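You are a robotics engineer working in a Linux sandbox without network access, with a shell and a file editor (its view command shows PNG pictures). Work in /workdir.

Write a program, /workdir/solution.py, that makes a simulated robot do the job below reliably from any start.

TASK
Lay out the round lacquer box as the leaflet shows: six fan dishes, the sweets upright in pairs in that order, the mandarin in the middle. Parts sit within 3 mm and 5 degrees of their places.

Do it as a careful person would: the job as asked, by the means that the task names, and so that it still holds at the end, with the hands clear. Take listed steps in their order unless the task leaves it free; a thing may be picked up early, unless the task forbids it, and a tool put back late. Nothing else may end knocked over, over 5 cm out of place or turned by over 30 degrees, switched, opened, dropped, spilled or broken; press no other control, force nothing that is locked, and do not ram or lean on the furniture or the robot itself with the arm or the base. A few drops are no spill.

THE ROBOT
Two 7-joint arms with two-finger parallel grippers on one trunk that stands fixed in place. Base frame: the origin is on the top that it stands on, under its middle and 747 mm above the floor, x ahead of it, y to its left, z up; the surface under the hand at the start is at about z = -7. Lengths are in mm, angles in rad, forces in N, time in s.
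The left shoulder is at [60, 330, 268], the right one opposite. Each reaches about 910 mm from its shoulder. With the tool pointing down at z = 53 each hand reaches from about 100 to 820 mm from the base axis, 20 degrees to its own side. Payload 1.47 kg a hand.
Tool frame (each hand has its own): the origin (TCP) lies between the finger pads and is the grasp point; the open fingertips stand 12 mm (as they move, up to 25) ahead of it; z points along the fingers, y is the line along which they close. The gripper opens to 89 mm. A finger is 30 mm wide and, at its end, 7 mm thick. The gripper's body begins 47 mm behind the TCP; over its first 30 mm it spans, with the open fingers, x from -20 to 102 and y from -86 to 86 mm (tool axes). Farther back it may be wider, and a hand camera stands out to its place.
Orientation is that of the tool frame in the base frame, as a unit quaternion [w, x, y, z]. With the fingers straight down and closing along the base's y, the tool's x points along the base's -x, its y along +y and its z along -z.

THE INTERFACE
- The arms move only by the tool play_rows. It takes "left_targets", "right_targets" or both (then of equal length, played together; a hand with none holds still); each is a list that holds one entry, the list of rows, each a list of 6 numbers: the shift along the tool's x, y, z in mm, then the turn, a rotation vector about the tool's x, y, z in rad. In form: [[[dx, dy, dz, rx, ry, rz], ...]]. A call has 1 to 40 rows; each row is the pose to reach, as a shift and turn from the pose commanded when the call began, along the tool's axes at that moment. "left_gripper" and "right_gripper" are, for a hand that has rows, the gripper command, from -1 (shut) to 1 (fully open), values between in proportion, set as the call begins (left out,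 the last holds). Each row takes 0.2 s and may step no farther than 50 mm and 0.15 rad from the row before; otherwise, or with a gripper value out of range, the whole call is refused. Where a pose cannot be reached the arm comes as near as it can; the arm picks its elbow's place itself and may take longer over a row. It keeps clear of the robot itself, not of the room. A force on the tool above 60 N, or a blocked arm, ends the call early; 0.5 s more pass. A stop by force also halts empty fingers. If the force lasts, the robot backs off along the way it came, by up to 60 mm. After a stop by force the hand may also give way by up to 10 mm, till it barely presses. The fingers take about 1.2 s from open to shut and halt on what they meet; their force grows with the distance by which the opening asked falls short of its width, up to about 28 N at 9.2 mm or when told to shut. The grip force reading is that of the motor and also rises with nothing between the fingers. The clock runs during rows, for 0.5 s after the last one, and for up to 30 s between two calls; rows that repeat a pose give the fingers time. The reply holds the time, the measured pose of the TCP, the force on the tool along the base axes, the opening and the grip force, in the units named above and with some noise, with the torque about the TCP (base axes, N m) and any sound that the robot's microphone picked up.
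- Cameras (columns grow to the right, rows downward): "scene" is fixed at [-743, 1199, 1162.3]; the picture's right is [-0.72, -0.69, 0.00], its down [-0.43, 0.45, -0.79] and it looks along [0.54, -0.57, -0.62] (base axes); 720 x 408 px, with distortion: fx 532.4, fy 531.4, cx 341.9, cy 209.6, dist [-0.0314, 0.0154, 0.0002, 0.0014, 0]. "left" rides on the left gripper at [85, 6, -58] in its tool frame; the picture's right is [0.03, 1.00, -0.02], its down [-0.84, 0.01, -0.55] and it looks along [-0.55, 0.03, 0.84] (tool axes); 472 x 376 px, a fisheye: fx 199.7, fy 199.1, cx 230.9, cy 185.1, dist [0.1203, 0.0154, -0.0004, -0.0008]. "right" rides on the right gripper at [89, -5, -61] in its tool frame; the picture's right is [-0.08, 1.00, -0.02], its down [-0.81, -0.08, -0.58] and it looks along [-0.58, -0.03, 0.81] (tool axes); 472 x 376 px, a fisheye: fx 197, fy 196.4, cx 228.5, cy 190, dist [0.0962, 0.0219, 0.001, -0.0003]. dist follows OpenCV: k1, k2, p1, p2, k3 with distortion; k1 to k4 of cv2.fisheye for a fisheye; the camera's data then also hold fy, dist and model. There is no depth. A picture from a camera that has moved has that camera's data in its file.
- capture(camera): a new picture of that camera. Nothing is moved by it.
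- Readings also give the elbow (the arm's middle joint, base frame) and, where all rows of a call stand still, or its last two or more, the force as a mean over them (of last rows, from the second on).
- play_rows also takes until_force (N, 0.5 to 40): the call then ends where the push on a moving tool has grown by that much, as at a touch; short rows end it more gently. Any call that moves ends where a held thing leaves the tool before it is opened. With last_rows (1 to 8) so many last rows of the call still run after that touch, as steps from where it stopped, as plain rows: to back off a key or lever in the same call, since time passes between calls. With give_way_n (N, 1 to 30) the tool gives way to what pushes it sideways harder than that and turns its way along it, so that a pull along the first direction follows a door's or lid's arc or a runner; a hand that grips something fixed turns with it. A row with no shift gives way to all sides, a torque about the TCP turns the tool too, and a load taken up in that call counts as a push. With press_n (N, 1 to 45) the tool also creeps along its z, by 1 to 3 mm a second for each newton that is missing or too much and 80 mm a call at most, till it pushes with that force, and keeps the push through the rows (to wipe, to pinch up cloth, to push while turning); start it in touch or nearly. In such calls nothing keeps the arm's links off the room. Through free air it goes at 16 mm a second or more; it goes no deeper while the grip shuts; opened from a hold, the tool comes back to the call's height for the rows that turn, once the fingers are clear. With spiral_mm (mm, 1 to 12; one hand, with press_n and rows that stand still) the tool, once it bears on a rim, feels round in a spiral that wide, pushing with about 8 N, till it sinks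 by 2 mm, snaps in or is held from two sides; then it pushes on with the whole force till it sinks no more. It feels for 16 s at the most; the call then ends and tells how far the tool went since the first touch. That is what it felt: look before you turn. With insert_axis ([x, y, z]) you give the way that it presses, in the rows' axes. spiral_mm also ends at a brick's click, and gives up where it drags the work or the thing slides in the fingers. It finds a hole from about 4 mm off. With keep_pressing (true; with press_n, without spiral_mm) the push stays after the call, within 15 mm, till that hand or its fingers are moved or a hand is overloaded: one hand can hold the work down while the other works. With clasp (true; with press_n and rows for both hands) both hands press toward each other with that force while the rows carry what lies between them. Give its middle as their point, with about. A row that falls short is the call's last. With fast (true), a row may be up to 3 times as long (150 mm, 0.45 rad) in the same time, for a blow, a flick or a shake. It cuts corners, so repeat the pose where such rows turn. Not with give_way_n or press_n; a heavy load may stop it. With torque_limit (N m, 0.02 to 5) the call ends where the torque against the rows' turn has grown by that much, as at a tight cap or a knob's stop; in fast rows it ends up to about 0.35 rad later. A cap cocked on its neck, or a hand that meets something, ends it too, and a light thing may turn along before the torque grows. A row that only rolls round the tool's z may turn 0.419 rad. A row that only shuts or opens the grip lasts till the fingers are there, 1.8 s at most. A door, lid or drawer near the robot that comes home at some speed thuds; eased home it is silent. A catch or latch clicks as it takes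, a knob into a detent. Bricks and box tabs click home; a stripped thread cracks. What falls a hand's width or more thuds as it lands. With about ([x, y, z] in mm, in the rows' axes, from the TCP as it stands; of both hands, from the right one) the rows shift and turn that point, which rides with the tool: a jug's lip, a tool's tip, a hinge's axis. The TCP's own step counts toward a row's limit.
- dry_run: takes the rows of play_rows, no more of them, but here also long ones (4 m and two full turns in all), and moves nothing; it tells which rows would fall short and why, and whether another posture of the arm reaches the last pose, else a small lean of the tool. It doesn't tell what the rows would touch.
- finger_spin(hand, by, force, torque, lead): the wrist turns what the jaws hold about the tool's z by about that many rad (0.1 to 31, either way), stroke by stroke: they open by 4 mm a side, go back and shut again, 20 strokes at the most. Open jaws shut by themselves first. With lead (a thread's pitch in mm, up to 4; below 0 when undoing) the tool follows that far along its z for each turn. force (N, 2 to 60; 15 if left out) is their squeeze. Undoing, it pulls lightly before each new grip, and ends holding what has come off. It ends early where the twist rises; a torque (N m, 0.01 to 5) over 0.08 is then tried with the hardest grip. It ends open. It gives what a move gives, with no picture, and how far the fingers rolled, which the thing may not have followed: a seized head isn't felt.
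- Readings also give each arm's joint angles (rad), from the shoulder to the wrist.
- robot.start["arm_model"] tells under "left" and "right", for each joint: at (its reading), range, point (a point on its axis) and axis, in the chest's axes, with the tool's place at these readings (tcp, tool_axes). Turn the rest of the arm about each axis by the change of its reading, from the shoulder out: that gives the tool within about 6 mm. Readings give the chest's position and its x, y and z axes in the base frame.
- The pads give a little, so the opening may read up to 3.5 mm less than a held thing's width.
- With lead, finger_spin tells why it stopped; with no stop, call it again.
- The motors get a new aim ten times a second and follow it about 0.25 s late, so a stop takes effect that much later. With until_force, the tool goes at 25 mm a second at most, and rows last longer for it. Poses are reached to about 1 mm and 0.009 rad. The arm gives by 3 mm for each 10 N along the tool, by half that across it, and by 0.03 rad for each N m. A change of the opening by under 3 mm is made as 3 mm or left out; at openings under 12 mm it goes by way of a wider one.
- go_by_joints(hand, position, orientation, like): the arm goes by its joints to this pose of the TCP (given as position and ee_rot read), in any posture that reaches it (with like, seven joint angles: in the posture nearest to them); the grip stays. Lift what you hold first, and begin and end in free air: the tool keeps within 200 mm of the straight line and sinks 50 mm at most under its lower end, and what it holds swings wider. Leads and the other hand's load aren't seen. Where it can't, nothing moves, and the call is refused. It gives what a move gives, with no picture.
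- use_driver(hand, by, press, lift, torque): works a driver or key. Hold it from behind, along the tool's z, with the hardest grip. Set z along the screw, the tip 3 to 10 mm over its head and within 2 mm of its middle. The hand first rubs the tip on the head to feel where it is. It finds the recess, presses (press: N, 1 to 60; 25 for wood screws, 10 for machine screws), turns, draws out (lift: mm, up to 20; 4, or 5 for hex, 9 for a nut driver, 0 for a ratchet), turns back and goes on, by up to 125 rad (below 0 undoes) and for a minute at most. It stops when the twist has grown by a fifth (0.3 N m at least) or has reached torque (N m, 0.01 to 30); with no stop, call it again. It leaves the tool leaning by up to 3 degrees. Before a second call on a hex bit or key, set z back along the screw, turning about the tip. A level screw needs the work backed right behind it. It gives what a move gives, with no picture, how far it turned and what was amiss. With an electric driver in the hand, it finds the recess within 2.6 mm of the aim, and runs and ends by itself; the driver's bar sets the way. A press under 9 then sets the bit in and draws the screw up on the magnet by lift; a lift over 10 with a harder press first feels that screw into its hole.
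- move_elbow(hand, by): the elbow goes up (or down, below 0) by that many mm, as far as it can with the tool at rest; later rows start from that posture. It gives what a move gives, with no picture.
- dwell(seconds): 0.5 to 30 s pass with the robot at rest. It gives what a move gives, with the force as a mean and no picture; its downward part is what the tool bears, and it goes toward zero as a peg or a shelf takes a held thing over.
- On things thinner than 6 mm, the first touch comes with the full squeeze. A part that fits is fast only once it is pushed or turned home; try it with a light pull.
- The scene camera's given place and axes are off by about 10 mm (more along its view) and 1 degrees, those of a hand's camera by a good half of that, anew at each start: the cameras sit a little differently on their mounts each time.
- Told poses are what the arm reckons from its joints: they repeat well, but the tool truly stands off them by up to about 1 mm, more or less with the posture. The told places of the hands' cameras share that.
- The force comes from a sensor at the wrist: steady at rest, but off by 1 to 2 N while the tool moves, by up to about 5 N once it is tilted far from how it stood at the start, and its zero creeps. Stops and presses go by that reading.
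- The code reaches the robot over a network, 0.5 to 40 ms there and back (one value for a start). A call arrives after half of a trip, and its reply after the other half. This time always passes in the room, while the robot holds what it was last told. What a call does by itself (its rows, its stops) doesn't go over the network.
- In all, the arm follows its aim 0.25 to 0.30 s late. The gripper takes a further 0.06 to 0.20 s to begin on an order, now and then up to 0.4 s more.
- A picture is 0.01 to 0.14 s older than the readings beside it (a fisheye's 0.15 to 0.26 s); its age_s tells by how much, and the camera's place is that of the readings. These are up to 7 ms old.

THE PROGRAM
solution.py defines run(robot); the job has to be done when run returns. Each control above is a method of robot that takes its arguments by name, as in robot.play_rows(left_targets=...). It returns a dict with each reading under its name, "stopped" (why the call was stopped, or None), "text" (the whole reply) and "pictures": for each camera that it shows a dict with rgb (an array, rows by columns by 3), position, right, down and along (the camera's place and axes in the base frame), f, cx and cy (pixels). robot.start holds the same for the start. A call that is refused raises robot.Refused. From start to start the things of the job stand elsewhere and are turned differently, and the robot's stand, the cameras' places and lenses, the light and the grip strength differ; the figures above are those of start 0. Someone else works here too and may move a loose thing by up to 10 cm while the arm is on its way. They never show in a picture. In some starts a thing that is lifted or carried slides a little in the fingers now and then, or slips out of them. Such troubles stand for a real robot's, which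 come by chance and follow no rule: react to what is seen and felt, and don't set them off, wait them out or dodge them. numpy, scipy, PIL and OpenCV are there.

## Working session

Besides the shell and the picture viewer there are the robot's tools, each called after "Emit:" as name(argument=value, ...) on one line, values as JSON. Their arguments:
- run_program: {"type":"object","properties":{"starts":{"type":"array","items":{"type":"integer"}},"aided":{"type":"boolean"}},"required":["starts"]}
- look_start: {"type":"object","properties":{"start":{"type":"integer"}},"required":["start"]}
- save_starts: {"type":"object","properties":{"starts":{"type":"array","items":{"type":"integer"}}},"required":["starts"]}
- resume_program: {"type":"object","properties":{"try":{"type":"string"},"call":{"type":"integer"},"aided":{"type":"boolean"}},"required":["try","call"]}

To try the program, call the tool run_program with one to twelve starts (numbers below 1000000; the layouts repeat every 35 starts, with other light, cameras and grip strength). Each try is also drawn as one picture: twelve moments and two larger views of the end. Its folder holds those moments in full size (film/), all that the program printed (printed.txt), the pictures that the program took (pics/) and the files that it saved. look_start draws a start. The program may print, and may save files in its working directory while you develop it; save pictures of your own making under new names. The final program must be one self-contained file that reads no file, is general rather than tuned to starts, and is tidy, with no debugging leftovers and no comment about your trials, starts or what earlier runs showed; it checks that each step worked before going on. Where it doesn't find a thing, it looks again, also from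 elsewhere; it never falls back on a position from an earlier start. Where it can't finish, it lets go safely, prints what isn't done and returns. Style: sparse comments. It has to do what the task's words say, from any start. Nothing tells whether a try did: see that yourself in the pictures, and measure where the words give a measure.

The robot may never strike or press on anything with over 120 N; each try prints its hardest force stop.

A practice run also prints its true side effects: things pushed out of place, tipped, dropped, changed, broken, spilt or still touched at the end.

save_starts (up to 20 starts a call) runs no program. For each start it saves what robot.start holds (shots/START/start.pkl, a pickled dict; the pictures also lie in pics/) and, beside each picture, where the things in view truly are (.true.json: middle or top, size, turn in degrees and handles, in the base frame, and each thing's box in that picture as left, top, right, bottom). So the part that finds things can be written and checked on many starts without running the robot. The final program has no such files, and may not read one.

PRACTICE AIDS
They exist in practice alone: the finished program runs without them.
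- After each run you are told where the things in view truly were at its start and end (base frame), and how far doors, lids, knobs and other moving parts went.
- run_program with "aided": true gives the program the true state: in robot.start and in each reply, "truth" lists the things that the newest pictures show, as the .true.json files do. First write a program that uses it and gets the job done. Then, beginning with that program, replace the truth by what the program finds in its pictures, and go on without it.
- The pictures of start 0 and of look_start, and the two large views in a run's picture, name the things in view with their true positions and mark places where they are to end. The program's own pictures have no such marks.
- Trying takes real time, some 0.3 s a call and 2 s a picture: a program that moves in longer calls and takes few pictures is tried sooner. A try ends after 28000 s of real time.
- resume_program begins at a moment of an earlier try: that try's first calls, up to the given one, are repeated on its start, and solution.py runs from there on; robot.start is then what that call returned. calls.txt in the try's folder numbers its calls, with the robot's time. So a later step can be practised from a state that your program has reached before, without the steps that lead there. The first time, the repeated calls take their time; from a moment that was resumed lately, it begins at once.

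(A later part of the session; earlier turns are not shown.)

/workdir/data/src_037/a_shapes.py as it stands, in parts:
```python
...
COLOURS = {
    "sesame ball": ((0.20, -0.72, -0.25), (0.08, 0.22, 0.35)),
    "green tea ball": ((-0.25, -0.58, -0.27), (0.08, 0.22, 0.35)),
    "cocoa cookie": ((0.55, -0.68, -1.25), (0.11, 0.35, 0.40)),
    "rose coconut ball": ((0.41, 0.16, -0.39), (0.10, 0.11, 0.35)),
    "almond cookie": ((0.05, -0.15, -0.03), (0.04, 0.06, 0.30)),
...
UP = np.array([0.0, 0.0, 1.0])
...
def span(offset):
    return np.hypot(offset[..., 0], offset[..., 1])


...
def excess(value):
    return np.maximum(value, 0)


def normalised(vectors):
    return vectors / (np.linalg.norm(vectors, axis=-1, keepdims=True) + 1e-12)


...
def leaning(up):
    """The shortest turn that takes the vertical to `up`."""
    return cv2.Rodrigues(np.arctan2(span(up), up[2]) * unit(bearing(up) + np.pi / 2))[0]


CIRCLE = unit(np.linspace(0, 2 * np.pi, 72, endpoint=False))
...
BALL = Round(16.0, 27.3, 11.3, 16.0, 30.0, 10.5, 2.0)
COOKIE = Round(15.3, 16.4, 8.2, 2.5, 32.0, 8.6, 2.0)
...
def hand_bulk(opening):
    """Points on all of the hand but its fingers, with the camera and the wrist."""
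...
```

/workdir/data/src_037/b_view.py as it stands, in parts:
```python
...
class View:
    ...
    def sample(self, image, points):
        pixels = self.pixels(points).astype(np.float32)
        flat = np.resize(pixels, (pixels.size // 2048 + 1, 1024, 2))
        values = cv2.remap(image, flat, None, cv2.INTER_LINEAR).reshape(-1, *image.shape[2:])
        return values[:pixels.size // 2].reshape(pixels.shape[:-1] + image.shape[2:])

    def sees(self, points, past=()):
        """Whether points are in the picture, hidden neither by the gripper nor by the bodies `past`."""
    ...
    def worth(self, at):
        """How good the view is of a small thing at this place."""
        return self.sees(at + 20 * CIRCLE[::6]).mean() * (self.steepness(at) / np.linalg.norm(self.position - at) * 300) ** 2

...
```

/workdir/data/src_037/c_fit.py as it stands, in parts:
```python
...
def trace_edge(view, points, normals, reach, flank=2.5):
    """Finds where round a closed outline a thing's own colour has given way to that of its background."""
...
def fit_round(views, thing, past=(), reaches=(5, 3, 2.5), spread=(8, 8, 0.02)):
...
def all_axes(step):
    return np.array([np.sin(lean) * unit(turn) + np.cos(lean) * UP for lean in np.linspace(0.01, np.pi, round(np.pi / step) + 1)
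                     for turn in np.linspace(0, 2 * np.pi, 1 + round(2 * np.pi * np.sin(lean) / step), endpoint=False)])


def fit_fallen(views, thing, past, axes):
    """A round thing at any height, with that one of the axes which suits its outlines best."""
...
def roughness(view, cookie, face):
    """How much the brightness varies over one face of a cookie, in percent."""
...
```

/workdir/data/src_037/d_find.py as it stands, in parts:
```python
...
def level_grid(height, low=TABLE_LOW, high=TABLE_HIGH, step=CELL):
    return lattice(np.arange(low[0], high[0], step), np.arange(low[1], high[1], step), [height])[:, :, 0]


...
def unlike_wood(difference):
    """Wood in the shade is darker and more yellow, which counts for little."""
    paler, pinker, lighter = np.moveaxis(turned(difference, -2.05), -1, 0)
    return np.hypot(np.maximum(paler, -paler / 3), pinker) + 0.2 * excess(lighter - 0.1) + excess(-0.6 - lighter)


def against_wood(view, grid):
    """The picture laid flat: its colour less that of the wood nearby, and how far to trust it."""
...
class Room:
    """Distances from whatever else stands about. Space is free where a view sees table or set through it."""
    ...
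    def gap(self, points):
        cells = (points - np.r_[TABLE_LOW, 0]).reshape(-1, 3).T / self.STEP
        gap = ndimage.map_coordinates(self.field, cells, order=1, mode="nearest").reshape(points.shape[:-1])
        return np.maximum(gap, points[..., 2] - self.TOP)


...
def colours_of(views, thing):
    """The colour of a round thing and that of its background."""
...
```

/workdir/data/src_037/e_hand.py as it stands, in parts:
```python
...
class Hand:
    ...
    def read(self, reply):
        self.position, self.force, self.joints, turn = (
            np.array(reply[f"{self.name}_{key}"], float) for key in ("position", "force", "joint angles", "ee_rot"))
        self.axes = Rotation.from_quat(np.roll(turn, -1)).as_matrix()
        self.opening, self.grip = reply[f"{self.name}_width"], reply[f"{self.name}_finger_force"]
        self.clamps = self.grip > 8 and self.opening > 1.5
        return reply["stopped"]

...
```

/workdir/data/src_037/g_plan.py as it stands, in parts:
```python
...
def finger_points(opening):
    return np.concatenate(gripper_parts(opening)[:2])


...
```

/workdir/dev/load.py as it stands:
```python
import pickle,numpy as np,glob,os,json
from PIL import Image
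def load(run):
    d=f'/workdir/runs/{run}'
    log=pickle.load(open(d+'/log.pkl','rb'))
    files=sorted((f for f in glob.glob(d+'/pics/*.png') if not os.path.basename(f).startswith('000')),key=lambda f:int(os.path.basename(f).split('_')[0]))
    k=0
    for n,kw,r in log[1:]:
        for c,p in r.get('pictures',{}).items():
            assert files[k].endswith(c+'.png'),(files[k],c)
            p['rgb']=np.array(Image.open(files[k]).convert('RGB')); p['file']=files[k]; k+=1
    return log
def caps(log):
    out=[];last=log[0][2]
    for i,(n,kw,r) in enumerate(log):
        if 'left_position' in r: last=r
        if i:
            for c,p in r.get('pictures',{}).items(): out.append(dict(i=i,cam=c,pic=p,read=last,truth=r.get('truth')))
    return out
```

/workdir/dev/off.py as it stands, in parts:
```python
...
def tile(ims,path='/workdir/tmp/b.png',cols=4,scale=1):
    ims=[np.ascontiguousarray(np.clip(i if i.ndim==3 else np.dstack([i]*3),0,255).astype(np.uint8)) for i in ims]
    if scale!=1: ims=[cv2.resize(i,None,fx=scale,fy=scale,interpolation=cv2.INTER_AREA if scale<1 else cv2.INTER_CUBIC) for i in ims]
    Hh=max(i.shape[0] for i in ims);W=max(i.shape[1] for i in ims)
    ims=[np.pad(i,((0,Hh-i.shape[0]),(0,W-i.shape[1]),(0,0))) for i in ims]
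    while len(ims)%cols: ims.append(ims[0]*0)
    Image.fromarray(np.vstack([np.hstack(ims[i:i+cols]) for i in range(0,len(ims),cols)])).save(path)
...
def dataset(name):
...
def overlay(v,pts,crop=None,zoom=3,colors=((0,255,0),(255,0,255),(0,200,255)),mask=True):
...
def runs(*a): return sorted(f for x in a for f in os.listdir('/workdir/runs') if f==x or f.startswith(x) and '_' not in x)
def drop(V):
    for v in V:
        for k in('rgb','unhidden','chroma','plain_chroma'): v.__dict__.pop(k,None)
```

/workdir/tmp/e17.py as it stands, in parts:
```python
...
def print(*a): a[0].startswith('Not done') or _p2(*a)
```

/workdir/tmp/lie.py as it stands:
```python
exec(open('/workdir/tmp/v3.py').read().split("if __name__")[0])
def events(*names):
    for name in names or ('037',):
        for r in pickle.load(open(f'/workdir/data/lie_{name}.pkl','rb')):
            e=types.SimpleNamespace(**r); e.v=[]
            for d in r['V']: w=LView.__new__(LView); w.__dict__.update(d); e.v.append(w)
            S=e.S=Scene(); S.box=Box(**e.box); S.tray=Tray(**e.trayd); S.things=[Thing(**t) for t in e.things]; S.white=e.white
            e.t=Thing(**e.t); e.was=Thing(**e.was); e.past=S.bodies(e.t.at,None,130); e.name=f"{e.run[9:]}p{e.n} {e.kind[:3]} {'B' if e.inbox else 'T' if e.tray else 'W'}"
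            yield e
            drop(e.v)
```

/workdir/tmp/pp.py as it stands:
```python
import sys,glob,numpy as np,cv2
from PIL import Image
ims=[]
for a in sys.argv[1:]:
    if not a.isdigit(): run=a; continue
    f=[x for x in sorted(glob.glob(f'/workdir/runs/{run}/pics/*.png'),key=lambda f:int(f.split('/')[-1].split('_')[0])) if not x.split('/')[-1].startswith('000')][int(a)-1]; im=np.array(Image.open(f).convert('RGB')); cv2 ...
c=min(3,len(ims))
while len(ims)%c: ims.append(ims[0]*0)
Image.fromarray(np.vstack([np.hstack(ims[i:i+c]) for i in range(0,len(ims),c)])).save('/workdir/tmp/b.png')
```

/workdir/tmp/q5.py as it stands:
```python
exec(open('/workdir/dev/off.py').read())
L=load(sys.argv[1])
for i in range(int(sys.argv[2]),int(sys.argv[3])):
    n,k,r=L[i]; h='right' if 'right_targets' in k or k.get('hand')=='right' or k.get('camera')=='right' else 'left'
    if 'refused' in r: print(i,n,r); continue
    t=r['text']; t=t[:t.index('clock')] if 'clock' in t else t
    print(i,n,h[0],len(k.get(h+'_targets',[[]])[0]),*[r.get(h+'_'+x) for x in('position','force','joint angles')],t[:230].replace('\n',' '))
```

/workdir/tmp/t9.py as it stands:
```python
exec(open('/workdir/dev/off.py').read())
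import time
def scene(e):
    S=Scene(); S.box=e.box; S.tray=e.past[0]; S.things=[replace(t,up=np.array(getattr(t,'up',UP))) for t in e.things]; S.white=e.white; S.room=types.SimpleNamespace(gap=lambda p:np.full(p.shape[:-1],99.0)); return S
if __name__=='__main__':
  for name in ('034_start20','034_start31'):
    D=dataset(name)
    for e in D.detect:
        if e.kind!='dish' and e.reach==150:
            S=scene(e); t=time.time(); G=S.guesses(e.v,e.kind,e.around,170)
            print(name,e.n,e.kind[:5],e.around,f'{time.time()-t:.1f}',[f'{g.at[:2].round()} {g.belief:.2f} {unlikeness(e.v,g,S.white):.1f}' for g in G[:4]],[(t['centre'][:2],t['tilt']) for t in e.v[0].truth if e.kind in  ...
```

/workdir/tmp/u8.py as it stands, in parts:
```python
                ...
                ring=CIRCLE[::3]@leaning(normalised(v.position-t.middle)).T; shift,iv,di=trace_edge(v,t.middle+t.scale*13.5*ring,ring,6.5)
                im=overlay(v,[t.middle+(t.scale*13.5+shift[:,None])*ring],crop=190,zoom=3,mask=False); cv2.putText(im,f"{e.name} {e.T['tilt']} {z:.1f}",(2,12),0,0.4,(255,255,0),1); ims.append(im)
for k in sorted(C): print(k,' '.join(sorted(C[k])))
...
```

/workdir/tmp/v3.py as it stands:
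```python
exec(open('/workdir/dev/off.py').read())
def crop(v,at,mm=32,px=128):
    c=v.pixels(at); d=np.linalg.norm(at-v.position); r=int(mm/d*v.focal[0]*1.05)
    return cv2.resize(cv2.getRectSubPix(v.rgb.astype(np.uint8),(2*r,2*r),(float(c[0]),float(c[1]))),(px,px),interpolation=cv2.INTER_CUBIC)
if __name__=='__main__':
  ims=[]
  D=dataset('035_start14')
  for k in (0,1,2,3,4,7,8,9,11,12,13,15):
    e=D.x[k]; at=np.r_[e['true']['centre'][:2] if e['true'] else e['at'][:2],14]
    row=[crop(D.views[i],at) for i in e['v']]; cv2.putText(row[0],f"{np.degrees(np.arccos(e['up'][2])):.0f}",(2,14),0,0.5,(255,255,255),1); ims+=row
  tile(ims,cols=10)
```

View /workdir/tmp/b.png

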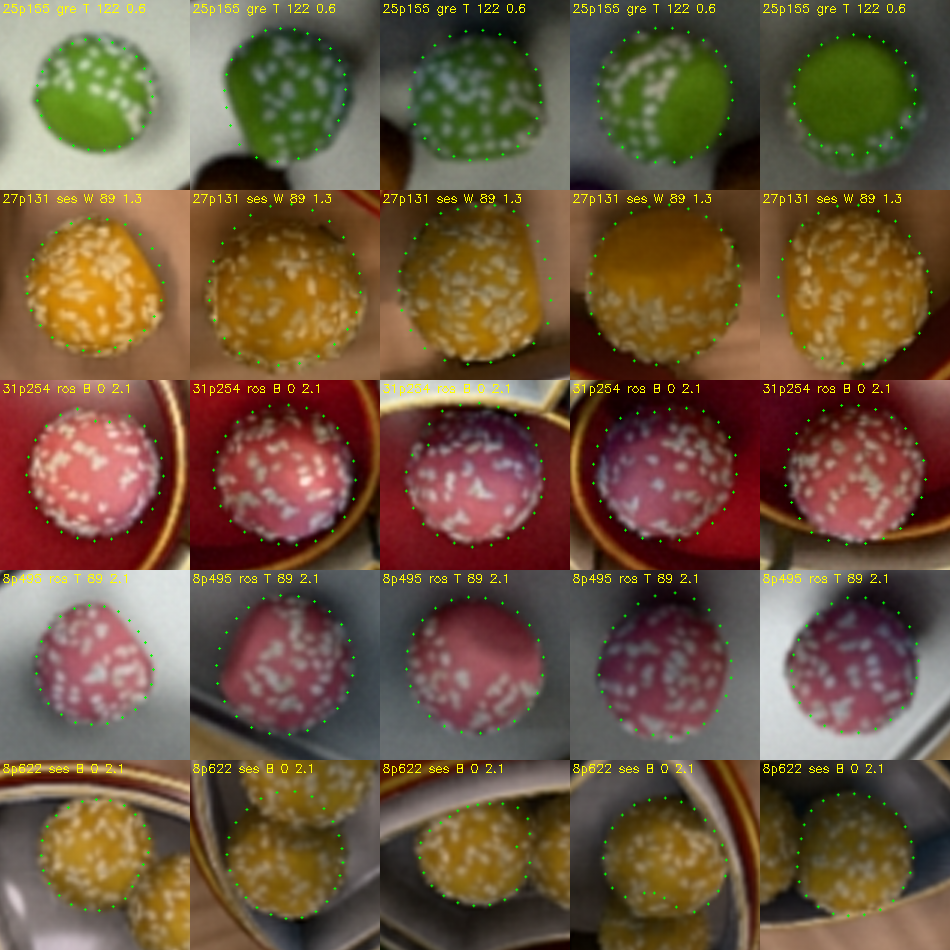

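```bash
cd /workdir && cat > tmp/u9.py <<'E'
exec(open('/workdir/tmp/lie.py').read())
def bare_side(views, ball, axes):
    disc = np.concatenate([radius * CIRCLE[::step] for radius, step in ((2.5, 12), (5.5, 6), (8.5, 4))]) - BALL.waist * UP
    discs = ball.middle + ball.scale * np.array([disc @ leaning(axis).T for axis in axes])
    total = weight = 0.02
    for view in views:
        specks = (view.sample(view.chroma - view.plain_chroma, discs) @ [0, 1, 2]).mean(1)
        facing = excess(-axes @ normalised(view.position - ball.middle) - 0.3)
        total, weight = total + facing * specks / np.percentile(specks[facing > 0], 75), weight + facing
    return axes[np.argmin(total / weight)], np.min(total / weight)
import collections; C=collections.defaultdict(list); ims=[]
for e in events():
    if e.t.shape is BALL:
        a,s=bare_side(e.v,e.t,all_axes(0.15))
        C[e.T['tilt']//20*20 if e.T else 'n'].append(f"{s:.2f}{e.name[-1]}{e.kind[0]}{np.degrees(np.arccos(a[2])):.0f}"+(f"z{e.t.at[2]-e.floor:.0f}" if not e.T else ''))
        if e.kind[0]=='t' and e.t.at[2]-e.floor>2.5 and len(ims)<20: ims+=[crop(v,e.t.middle,22,110) for v in e.v]
for k in C: print(k,' '.join(sorted(C[k])))
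tile(ims,cols=10)
E
python tmp/u9.py
```

```text
0 0.38Br77 0.51Tr163 0.52Br163 0.52Tg77 0.52Tg77 0.54Br163 0.59Tr163 0.60Bs77 0.60Tg146 0.61Ts77 0.62Tg146 0.63Tr146 0.63Tr163 0.64Tg77 0.65Bg163 0.65Bs69 0.65Tg95 0.66Bs86 0.66Tr137 0.67Bs86 0.67Tr163 0.67Ts86 0.68Tg146 0.69Bg171 0.69Ts86 0.73Ts103 0.74Ts86 0.75Ts77 0.76Tg146 0.77Tg154 0.77Tg163 nanTs1
80 0.10Tr103 0.12Tr95 0.16Br86 0.17Ts95 0.19Tg103 0.19Tr103 0.20Bg95 0.20Bs103 0.20Tg95 0.21Ws95 0.22Bg95 0.22Tg95 0.23Bs95 0.24Wg95 0.25Tg95 0.26Ts86 0.32Ts86 0.35Ts86 0.53Wg103
n 0.27Bt86z4 0.27Wt86z4 0.28Wt86z4 0.30Tt120z4 0.31Tt86z3 0.32Tt95z2 0.40Bt77z3 0.46Tt77z0 0.51Wt77z1 0.55Bt77z3 0.55Tt77z-0 0.55Tt77z1 0.60Bt77z2 0.62Tt77z-1 0.77Tt120z1 0.79Tt120z1 0.84Bt103z20
140 0.25Tg163 0.32Tg154 0.38Tg120
120 0.21Tg129 0.40Tg129 0.43Tg120
40 0.41Tr77 0.42Br77 0.42Ts77 0.44Br146 0.49Br69 0.52Tg77 0.61Br137
20 0.62Bg86
180 0.21Tr163 0.29Tg163/workdir/tmp/u9.py:9: RuntimeWarning: invalid value encountered in divide
  total, weight = total + facing * specks / np.percentile(specks[facing > 0], 75), weight + facing
```

View /workdir/tmp/b.png

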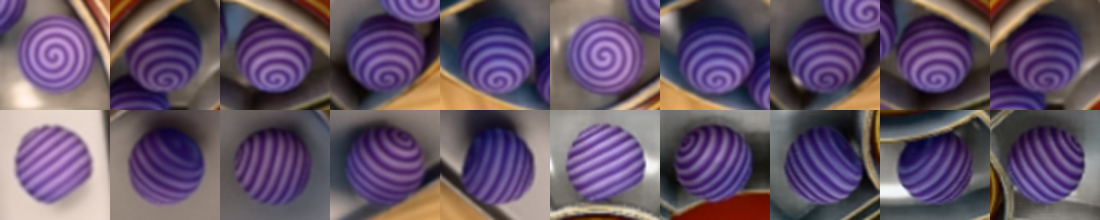

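```bash
cd /workdir && cat > tmp/u10.py <<'E'
exec(open('/workdir/tmp/lie.py').read())
ims=[];seen=[]
for e in events():
    if e.t.shape is COOKIE:
        t=e.t
        if any(o[0]==e.run and span(o[1]-t.at)<4 for o in seen): continue
        seen.append((e.run,t.at))
        g=replace(t,at=np.r_[t.at[:2],e.floor],up=UP); f,sf=fit_round(e.v,g,e.past); u,su=fit_fallen(e.v,f,e.past,UP[None])
        if e.inbox or not e.T or abs(e.T['tilt']-np.degrees(np.arccos(t.up[2])))>15: print(e.name,e.T and e.T['tilt'],f"lean{np.degrees(np.arccos(t.up[2])):.0f} z{t.at[2]-e.floor:.1f} s{e.sh:.2f} | flat {sf:.2f} {su:.2f} z{u.at[2]-e.floor:.1f} r{roughness(e.v[0],f,UP):.1f}")
        if e.inbox and e.kind[0]=='a' and len(ims)<15:
            for v in e.v:
                ring=CIRCLE[::2]@leaning(normalised(v.position-f.middle)).T; shift,iv,di=trace_edge(v,f.middle+t.scale*12.8*ring,ring,6.5); P=f.middle+(t.scale*12.8+shift[:,None])*ring
                im=overlay(v,[sil(f,v)[::2],P[iv&di&v.sees(P,e.past)]],crop=190,zoom=3,mask=False); cv2.putText(im,f"{e.name}",(2,12),0,0.4,(255,255,0),1); ims.append(im)
tile(ims,cols=5)
E
python tmp/u10.py
```

```text
14p212 coc B 180 lean180 z2.2 s0.74 | flat 0.98 0.67 z2.1 r2.1
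14p304 alm B None lean180 z2.8 s0.70 | flat 0.94 0.64 z2.8 r0.7
14p312 alm T None lean90 z8.4 s0.61 | flat 0.41 0.36 z8.7 r6.6
14p320 alm T None lean0 z-0.4 s0.67 | flat 0.93 0.64 z-0.4 r3.3
25p189 coc B 91 lean90 z12.0 s0.55 | flat 0.46 0.29 z5.9 r15.2
25p294 coc B 91 lean90 z9.6 s0.57 | flat 0.44 0.33 z8.6 r8.3
31p364 alm B 180 lean26 z6.4 s0.54 | flat 0.80 0.51 z3.5 r1.1
31p562 alm B 180 lean39 z4.1 s0.45 | flat 0.75 0.40 z2.7 r0.9
8p266 coc W 180 lean154 z3.4 s0.69 | flat 0.91 0.59 z1.4 r2.1
8p691 coc B 0 lean26 z1.3 s0.58 | flat 0.70 0.51 z0.5 r6.4
8p696 coc B 0 lean0 z-1.4 s0.64 | flat 0.88 0.58 z-1.4 r5.5
```

View /workdir/tmp/b.png

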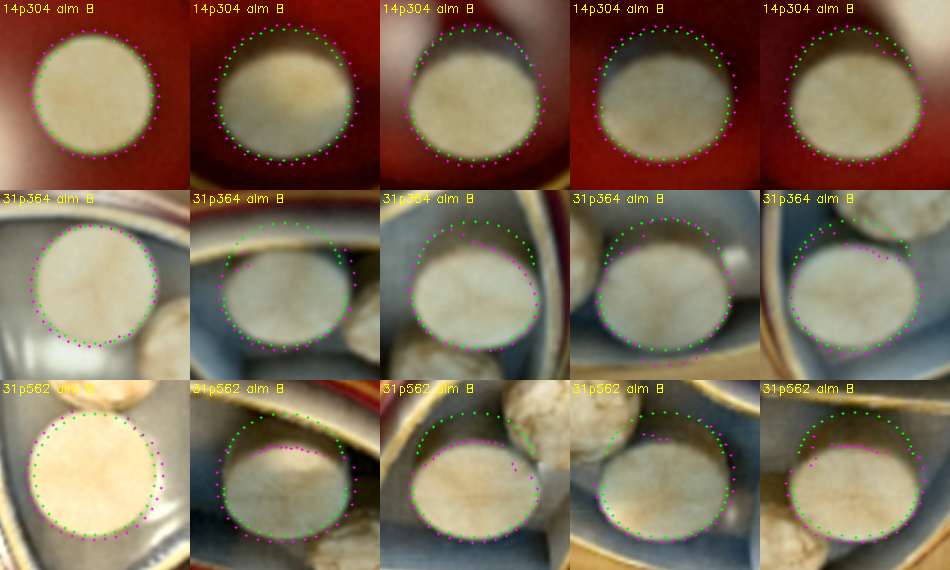

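```bash
cd /workdir && G="SABO|CONFIRM|ROLL|PUSH|PLAN|STOP|lower|grip" ./sb 037_start8 3395 3445; python tmp/q5.py 037_start8 3434 3441 | cut -c1-150; grep -c "fell short" runs/03[2-7]*/notes.txt | grep -v ":0" | sed 's/runs.//; s/.notes.txt//' | tr '\n' ' '
```

```text
3396/p660 grip 39 39 0.00
3420/p667 CONFIRM sesam False [355 -317 -4.1] None lean0 s0.29 1.91 true None
3436/p672 CONFIRM sesam False [402 -309 0.1] None lean0 s0.27 1.72 true None
3439/p672 STOP stop5 the force on the tool passed its limit at 60 N (the readings are from after the stop); the commanded pos
3442/p672 PUSH sesam 0.80 [238 -232 56 1.5 0.] (0, -1) [239 -237 56 1.5 0.]
3434 dry_run r 5 None None None every row is in reach
3435 play_rows r 15 [402.3, -316.8, 52.8] [-0.4, -1.1, 0.4] [0.606, -0.072, -0.581, 2.705, -0.079, 0.497, 2.393] 
3436 capture r 0 None None None taken
3437 dry_run r 3 None None None every row is in reach
3438 play_rows r 4 [402.3, -317.0, 81.0] [-0.1, -1.2, 0.2] [0.684, -0.188, -0.672, 2.684, -0.201, 0.614, 2.484] 
3439 play_rows r 6 [479.2, -354.8, 82.8] [-0.8, -1.6, 0.2] [0.688, 0.195, -0.672, 2.3, -0.099, 0.817, 2.241] 
3440 play_rows r 4 [479.1, -354.8, 82.9] [-0.5, -1.3, 0.3] [0.681, 0.201, -0.668, 2.29, -0.084, 0.831, 2.224] 
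032_start11:3 034_start18:5 034_start26:3 035_start14:5 035_start22:4 035_start25:3 035_start27:5 037_start20:37 037_start31:8 037_start8:2 
```

```bash
cd /workdir && python - <<'E'
import pickle,numpy as np
L=pickle.load(open('runs/037_start8/log.pkl','rb'))
r=L[3439][2]; print(r['text'][:420]); print({k:r[k] for k in ('left_position','right_elbow','right_width','right_finger_force')}); print(np.round(L[3439][1]['right_targets'][0],2).tolist())
E
grep -h "STOP the arm fell" runs/037_start20/notes.txt | cut -d/ -f1 | tr '\n' ' '; for n in 823 1815; do python tmp/q5.py 037_start20 $((n-1)) $((n+2)) | cut -c1-230; done; python tmp/q5.py 037_start31 980 982 | cut -c1-230;  python tmp/q5.py 037_start31 1520 1522 | cut -c1-230; python tmp/pp.py 037_start8 672 673
```

```text
clock: 5228.1
left_position: [240.5, 686.6, 319.9]
left_ee_rot: [-0.063, 0.846, 0.518, 0.105]
left_force: [1.2, 0.1, -0.3]
left_torque: [-0.06, 0.15, 0.03]
left_width: 89.0
left_finger_force: 0.0
left_joint angles: [0.164, -0.888, -0.864, 2.236, -0.775, 1.379, 0.635]
left_elbow: [-137.0, 403.0, 479.1]
right_position: [479.2, -354.8, 82.8]
right_ee_rot: [-0.1, -0.473, 0.874, -0.057]
right_force: [-0.8, -1.6, 0.2]
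righ
{'left_position': [240.5, 686.6, 319.9], 'right_elbow': [156.0, -293.8, 548.0], 'right_width': 88.3, 'right_finger_force': 0.0}
[[-3.29, -8.64, -0.18, 0.0, 0.03, -0.02], [-12.23, -35.11, -0.74, 0.0, 0.1, -0.07], [-21.91, -71.63, -1.48, 0.01, 0.2, -0.14], [-27.44, -99.84, -2.04, 0.03, 0.28, -0.19], [-28.94, -109.38, -2.23, 0.03, 0.3, -0.21], [-28.94, -109.38, -2.23, 0.03, 0.3, -0.21]]
823 823 2090 2092 2094 2096 2098 2100 2102 2104 2106 2108 2110 2112 2114 2116 2118 2120 2123 2123 822 play_rows l 16 [508.3, 318.3, 202.7] [0.2, -0.9, 0.7] [1.791, -1.019, -1.3, 2.115, -1.075, 1.541, 1.963] 
823 play_rows l 15 [254.8, 688.7, 322.7] [0.4, -0.3, 1.0] [0.742, -1.421, -0.822, 2.145, -1.208, 1.941, 0.948] 
824 play_rows l 4 [254.8, 688.6, 322.7] [0.6, -0.7, 0.7] [0.742, -1.421, -0.822, 2.145, -1.208, 1.941, 0.948] 
1814 dry_run r 5 None None None every row is in reach
1815 play_rows r 15 [656.1, -320.8, 55.6] [0.7, -1.0, 0.2] [0.361, 0.674, -0.417, 1.669, 0.337, 0.873, 0.579] 
1816 capture r 0 None None None taken
980 play_rows l 5 [410.5, -105.9, 87.7] [0.2, 0.0, -0.5] [2.981, -0.682, -2.077, 2.073, -0.819, 0.574, 0.045] 
981 play_rows l 16 [411.3, -105.1, 75.1] [0.7, -0.1, 0.0] [3.058, -1.351, -1.6, 1.721, -1.391, 1.574, -0.459] 
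1520 play_rows l 4 [259.0, -193.9, 88.2] [0.4, -0.3, -0.8] [1.272, 0.403, 0.009, 1.981, -0.447, 0.668, 1.445] 
1521 play_rows l 9 [257.8, -194.4, 79.6] [0.4, -0.3, -0.7] [1.571, 0.428, -0.213, 2.066, -1.063, 0.642, 2.058] 
```

View /workdir/tmp/b.png

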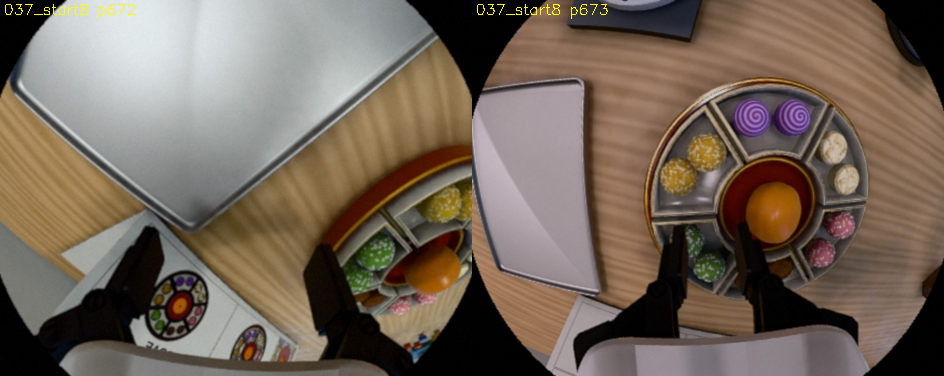

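```bash
cd /workdir && cat > tmp/u11.py <<'E'
exec(open('/workdir/tmp/t9.py').read().split("if __name__")[0])
D=dataset('037_start8'); ims=[]
r=D.log[3439][2]; q=r['right_ee_rot']; A=Rotation.from_quat([*q[1:],q[0]]).as_matrix(); p=np.array(r['right_position'])-D.hands['right'].table*UP
B=p+np.r_[hand_bulk(88.7),finger_points(88.7)[::8]]@A.T
E=[e for e in D.detect if e.kind==['mandarin'] and e.v[0].i<3439]; print([e.v[0].i for e in E])
for e in (E[0],E[-1]):
    S=scene(e); R=Room(e.v,S.covered); g=R.gap(B); print(S.tray.at,S.tray.half_size,g.min(),B[g.argmin()])
    lo,hi=np.array([250,-600.]),np.array([700,-50.]); G=level_grid(0,lo,hi,1.5)
    v=max(e.v,key=lambda v:v.worth(np.array([500,-330,0.]))); im=v.sample(v.rgb,G).copy()
    for h,c in((10,(255,0,0)),(60,(0,255,0)),(120,(0,0,255))):
        m=(R.gap(G+h*UP)<0).astype(np.uint8); im[m>cv2.erode(m,np.ones((3,3)))]=c
    for b in B[-len(finger_points(88.7)[::8]):]: cv2.circle(im,tuple(((b[:2]-lo)/1.5)[::-1].astype(int).tolist()),1,(255,255,0),-1)
    ims.append(im[::-1,::-1])
tile(ims,cols=2)
E
python tmp/u11.py; W=140 ./nt 037_start20 2064 2093 | head -8;  python tmp/q5.py 037_start20 2087 2093 | cut -c1-150; python tmp/q5.py 037_start20 2121 2128 | cut -c1-150
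```

```text
[51, 2331]
[ 339.38 -430.96    0.  ] [134.5 100.5] 21.447571710319302 [ 567.52 -376.35  133.31]
[ 338.91 -430.9     0.  ] [135. 101.] 64.9553473441908 [ 536.45 -313.88  174.02]
2064/p388 CONFIRM taro False [758.5 -250.4 18.9] None lean90 s0.24 5.55 true None
2071/p389 dry [36.1 -159.8 62. 0.8 0.] left hand would fall short: row 6, 7, 8 (row 6: the arm would meet the other arm; short by 25.0 mm an
2072/p389 dry [-87.3 -147.8 92.4 2.6 0.3] left hand would fall short: row 2, 8, 9 (row 2: the arm would meet the robot's body; short by 37.0
2076/p390 dry [45.9 -152.8 62. 0.8 0.] left hand would fall short: row 1, 2, 3, 4, 5, 6, 7, 8 (row 1: the arm would meet the other arm; shor
2077/p390 dry [41.3 -152.6 62. 0.8 0.] left hand would fall short: row 1, 2, 3, 4, 5, 6, 7, 8 (row 1: the arm would meet the other arm; shor
2088/p393 CONFIRM taro False [17.7 -270.6 6.9] None lean52 s0.30 117.13 true None
2090/p393 STOP the arm fell short [-1.2 -0.5 0.4]
2090/p393 PRINT Trying again: the arm fell short
2087 play_rows l 5 [-84.8, -174.4, 55.7] [-1.1, -0.4, 0.7] [1.663, 0.431, 0.195, 2.012, -0.126, 0.71, 2.443] 
2088 capture l 0 None None None taken
2089 play_rows l 4 [-85.6, -174.4, 84.2] [-1.1, -0.4, 0.7] [1.656, 0.375, 0.208, 2.0, -0.108, 0.777, 2.433] 
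2090 play_rows l 22 [-60.8, -171.8, 84.3] [-1.2, -0.5, 0.4] [1.625, 0.351, 0.192, 2.037, -0.096, 0.763, 2.428] 
2091 play_rows l 4 [-60.9, -171.8, 84.2] [-1.2, -0.6, 0.7] [1.625, 0.351, 0.192, 2.037, -0.096, 0.763, 2.428] 
2092 play_rows l 12 [-60.9, -171.8, 84.2] [-1.3, -0.4, 0.7] [1.625, 0.351, 0.192, 2.037, -0.096, 0.763, 2.428] 
2121 play_rows l 4 [-54.4, -171.0, 84.4] [-1.1, -0.3, 0.9] [1.215, 0.408, 0.62, 2.039, -0.342, 0.792, 2.601] 
2122 play_rows l 4 [-54.4, -171.0, 84.4] [-1.0, -0.3, 0.8] [1.215, 0.408, 0.62, 2.039, -0.342, 0.792, 2.601] 
2123 play_rows l 20 [-54.4, -171.0, 84.4] [-1.0, -0.4, 0.4] [1.215, 0.408, 0.62, 2.039, -0.342, 0.792, 2.601] Traceback (most recent call last):
  File "/workdir/tmp/q5.py", line 4, in <module>
    n,k,r=L[i]; h='right' if 'right_targets' in k or k.get('hand')=='right' or k.get('camera')=='right' else 'left'
          ~^^^
IndexError: list index out of range
```

View /workdir/tmp/b.png

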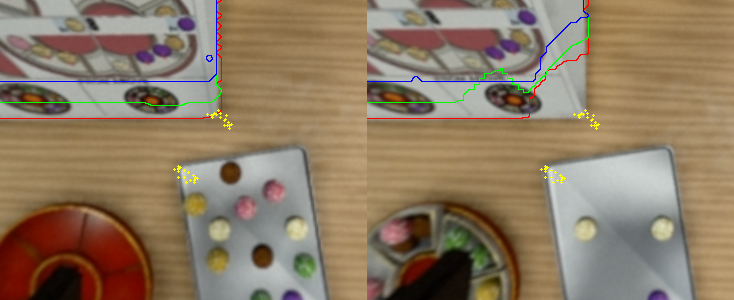

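```bash
cd /workdir && cat > tmp/u12.py <<'E'
exec(open('/workdir/tmp/t9.py').read().split("if __name__")[0])
D=dataset('037_start8'); ims=[]
e=[e for e in D.detect if e.kind==['mandarin'] and e.v[0].i<3439][-1]
G=level_grid(0); sl=(slice(100,225),slice(130,290))
for v in e.v:
    if v.sees(np.array([[540,-330,0.]]))[0]:
        d,t=against_wood(v,G); im=v.sample(v.rgb,G)[sl][::-1,::-1]; w=(unlike_wood(d)<0.11)&v.sees(G)
        ims.append(np.vstack([im,im*(0.4+0.6*~w[sl][::-1,::-1,None])]))
tile(ims,cols=len(ims),scale=1.2)
E
python tmp/u12.py; cat > tmp/u13.py <<'E'
exec(open('/workdir/dev/off.py').read())
from multiprocessing import Pool
def work(name):
    cv2.setNumThreads(1); D=dataset(name); out=[]
    for e in D.track:
        t=e.now
        if t.kind=='dish' or not e.ok: continue
        own,behind=colours_of(e.v,t); m={}
        for k,(mean,stray) in COLOURS.items():
            b=behind
            if span(b[:2]-e.white)>0.1: b=np.r_[e.white,b[2]+0.15 if span(b)<0.3 else own[2]-mean[2]]
            m[k]=np.linalg.norm((own-b-mean)/stray)
        out.append((name,e.n,t.kind,m[t.kind],min(m.values()),min(m,key=m.get),e.true and span(e.true[0]-t.at))); drop(e.v)
    return out
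if __name__=='__main__':
    with Pool(2) as p: R=sum(p.map(work,runs('032','034','037'),1),[])
    print(len(R),np.percentile([r[3] for r in R],[50,90,99,99.9]))
    for r in R:
        if r[3]>r[4] or r[3]>4.6: print(r[0],r[1],r[2][:3],f'{r[3]:.1f} {r[4]:.1f}',r[5][:3],r[6] and round(r[6],1))
E
OMP_NUM_THREADS=1 timeout 550 python tmp/u13.py | head -30
```

```text
5000 [1.44 2.14 2.83 5.22]
032_start24 68 ses 1.8 1.8 man 0.4
032_start24 69 ses 1.8 1.8 man 0.6
032_start24 99 coc 1.8 1.4 man 0.2
032_start29 135 man 2.5 0.6 ses None
032_start29 136 man 1.7 1.6 ses None
032_start30 99 coc 2.2 1.7 man 0.2
032_start30 99 coc 2.2 1.8 man 0.7
032_start30 100 coc 2.1 1.8 man 0.3
032_start30 100 coc 2.2 1.8 man 0.7
032_start30 101 coc 2.1 1.9 man 0.3
032_start30 101 coc 2.1 1.9 man 0.9
032_start30 102 coc 2.1 1.8 man 0.4
032_start30 102 coc 2.1 1.8 man 0.7
032_start30 113 coc 2.2 1.7 man 1.2
032_start30 114 coc 2.2 1.7 man 1.1
032_start30 115 coc 2.3 1.7 man 0.9
032_start30 150 coc 2.1 1.8 man 0.3
032_start30 150 coc 2.1 1.7 man 0.6
032_start30 157 coc 2.2 1.6 man 0.5
032_start30 157 coc 2.0 1.7 man 0.4
034_start14 106 man 2.1 1.2 coc None
034_start14 115 man 1.7 0.6 coc None
034_start17 73 coc 1.9 1.5 man 0.8
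034_start17 73 coc 1.6 1.6 man 0.5
034_start17 74 coc 1.8 1.5 man 0.7
034_start17 74 coc 1.9 1.4 man 0.5
034_start17 75 coc 2.0 1.3 man 0.8
034_start17 75 coc 1.9 1.3 man 0.6
034_start17 112 man 1.0 0.5 coc None
```

View /workdir/tmp/b.png

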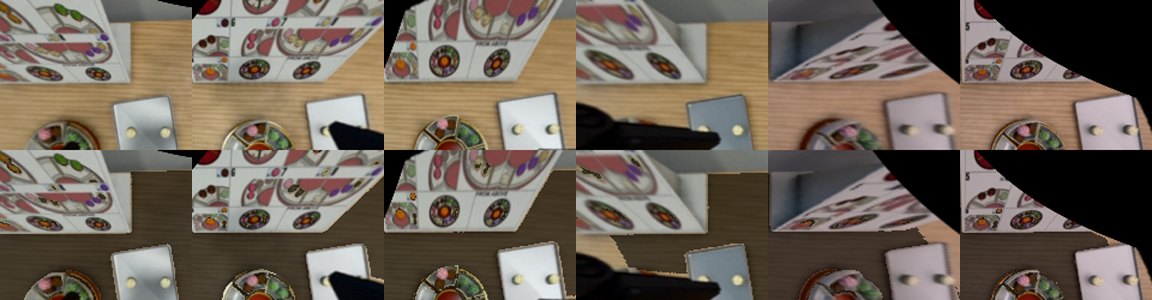

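```bash
cd /workdir && python - <<'E'
import re,glob,numpy as np
T=[];F=[]
for f in sorted(glob.glob('runs/0[23]*/notes.txt')):
    if int(f[5:8])<25: continue
    for l in open(f):
        if 'detect dish' in l:
            for b,e,rest in re.findall(r"'d(\d\.\d+)(E?)(\[[^\]]*\])",l): (T.append(float(b)) if e else F.append((f[5:8]+f[14:16],l.split('/')[0],b,re.sub(r' +',' ',rest))))
            if 'd' in l.split('unseen')[1].split('[')[0]: print('unseen',f,l.split('/')[0])
print(len(T),np.sort(T)[:15],np.median(T)); print(F)
E
grep -E "track dish +False|MISS dish.*False" runs/037_start8/notes.txt | awk -F/ '$1>2200 && $1<2400' | head
```

```text
unseen runs/025_start29/notes.txt 238
unseen runs/025_start29/notes.txt 246
unseen runs/036_start18/notes.txt 322
unseen runs/036_start18/notes.txt 330
395 [0.69 0.71 0.76 0.77 0.78 0.79 0.8  0.83 0.83 0.83 0.84 0.84 0.87 0.87
 0.88] 1.12
[('02530', '106', '1.10', '[ 343.3 -240.8 0. ]'), ('03030', '114', '1.11', '[ 343.9 -240.7 0. ]'), ('03230', '106', '1.12', '[ 343.9 -240.8 0. ]'), ('03618', '354', '0.62', '[ 553.7 -141.8 -0. ]'), ('03618', '412', '0.62', '[ 553.7 -141.8 -0. ]'), ('0378/', '2345', '0.55', '[ 552. -360. 0.]')]
2264/p437  track dish False 0.58   E[-5.3  2.5  3.9] -5.4deg TILT11
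2267/p438  track dish False 0.40   E[-4.8  1.9  2.7] -5.7deg TILT11
2270/p439  track dish False 0.39   E[-4.8  2.1  2.6] -5.7deg TILT11
2270/p439  MISS dish (2,) False [ 0.3 -0.8] E[-4.8  2.1  2.6] -5.7deg TILT11
2345/p464  track dish False 0.61   E[ 1.3 -0.6  1. ] 0.5deg
2348/p465  track dish False 0.47   E[ 1.3 -0.4  0. ] 0.4deg
2351/p466  track dish False 0.53   E[ 0.2  1.3 -1.6] 1.2deg
2354/p467  track dish False 0.47   E[ 1.1 -2.  -0. ] 0.1deg
```

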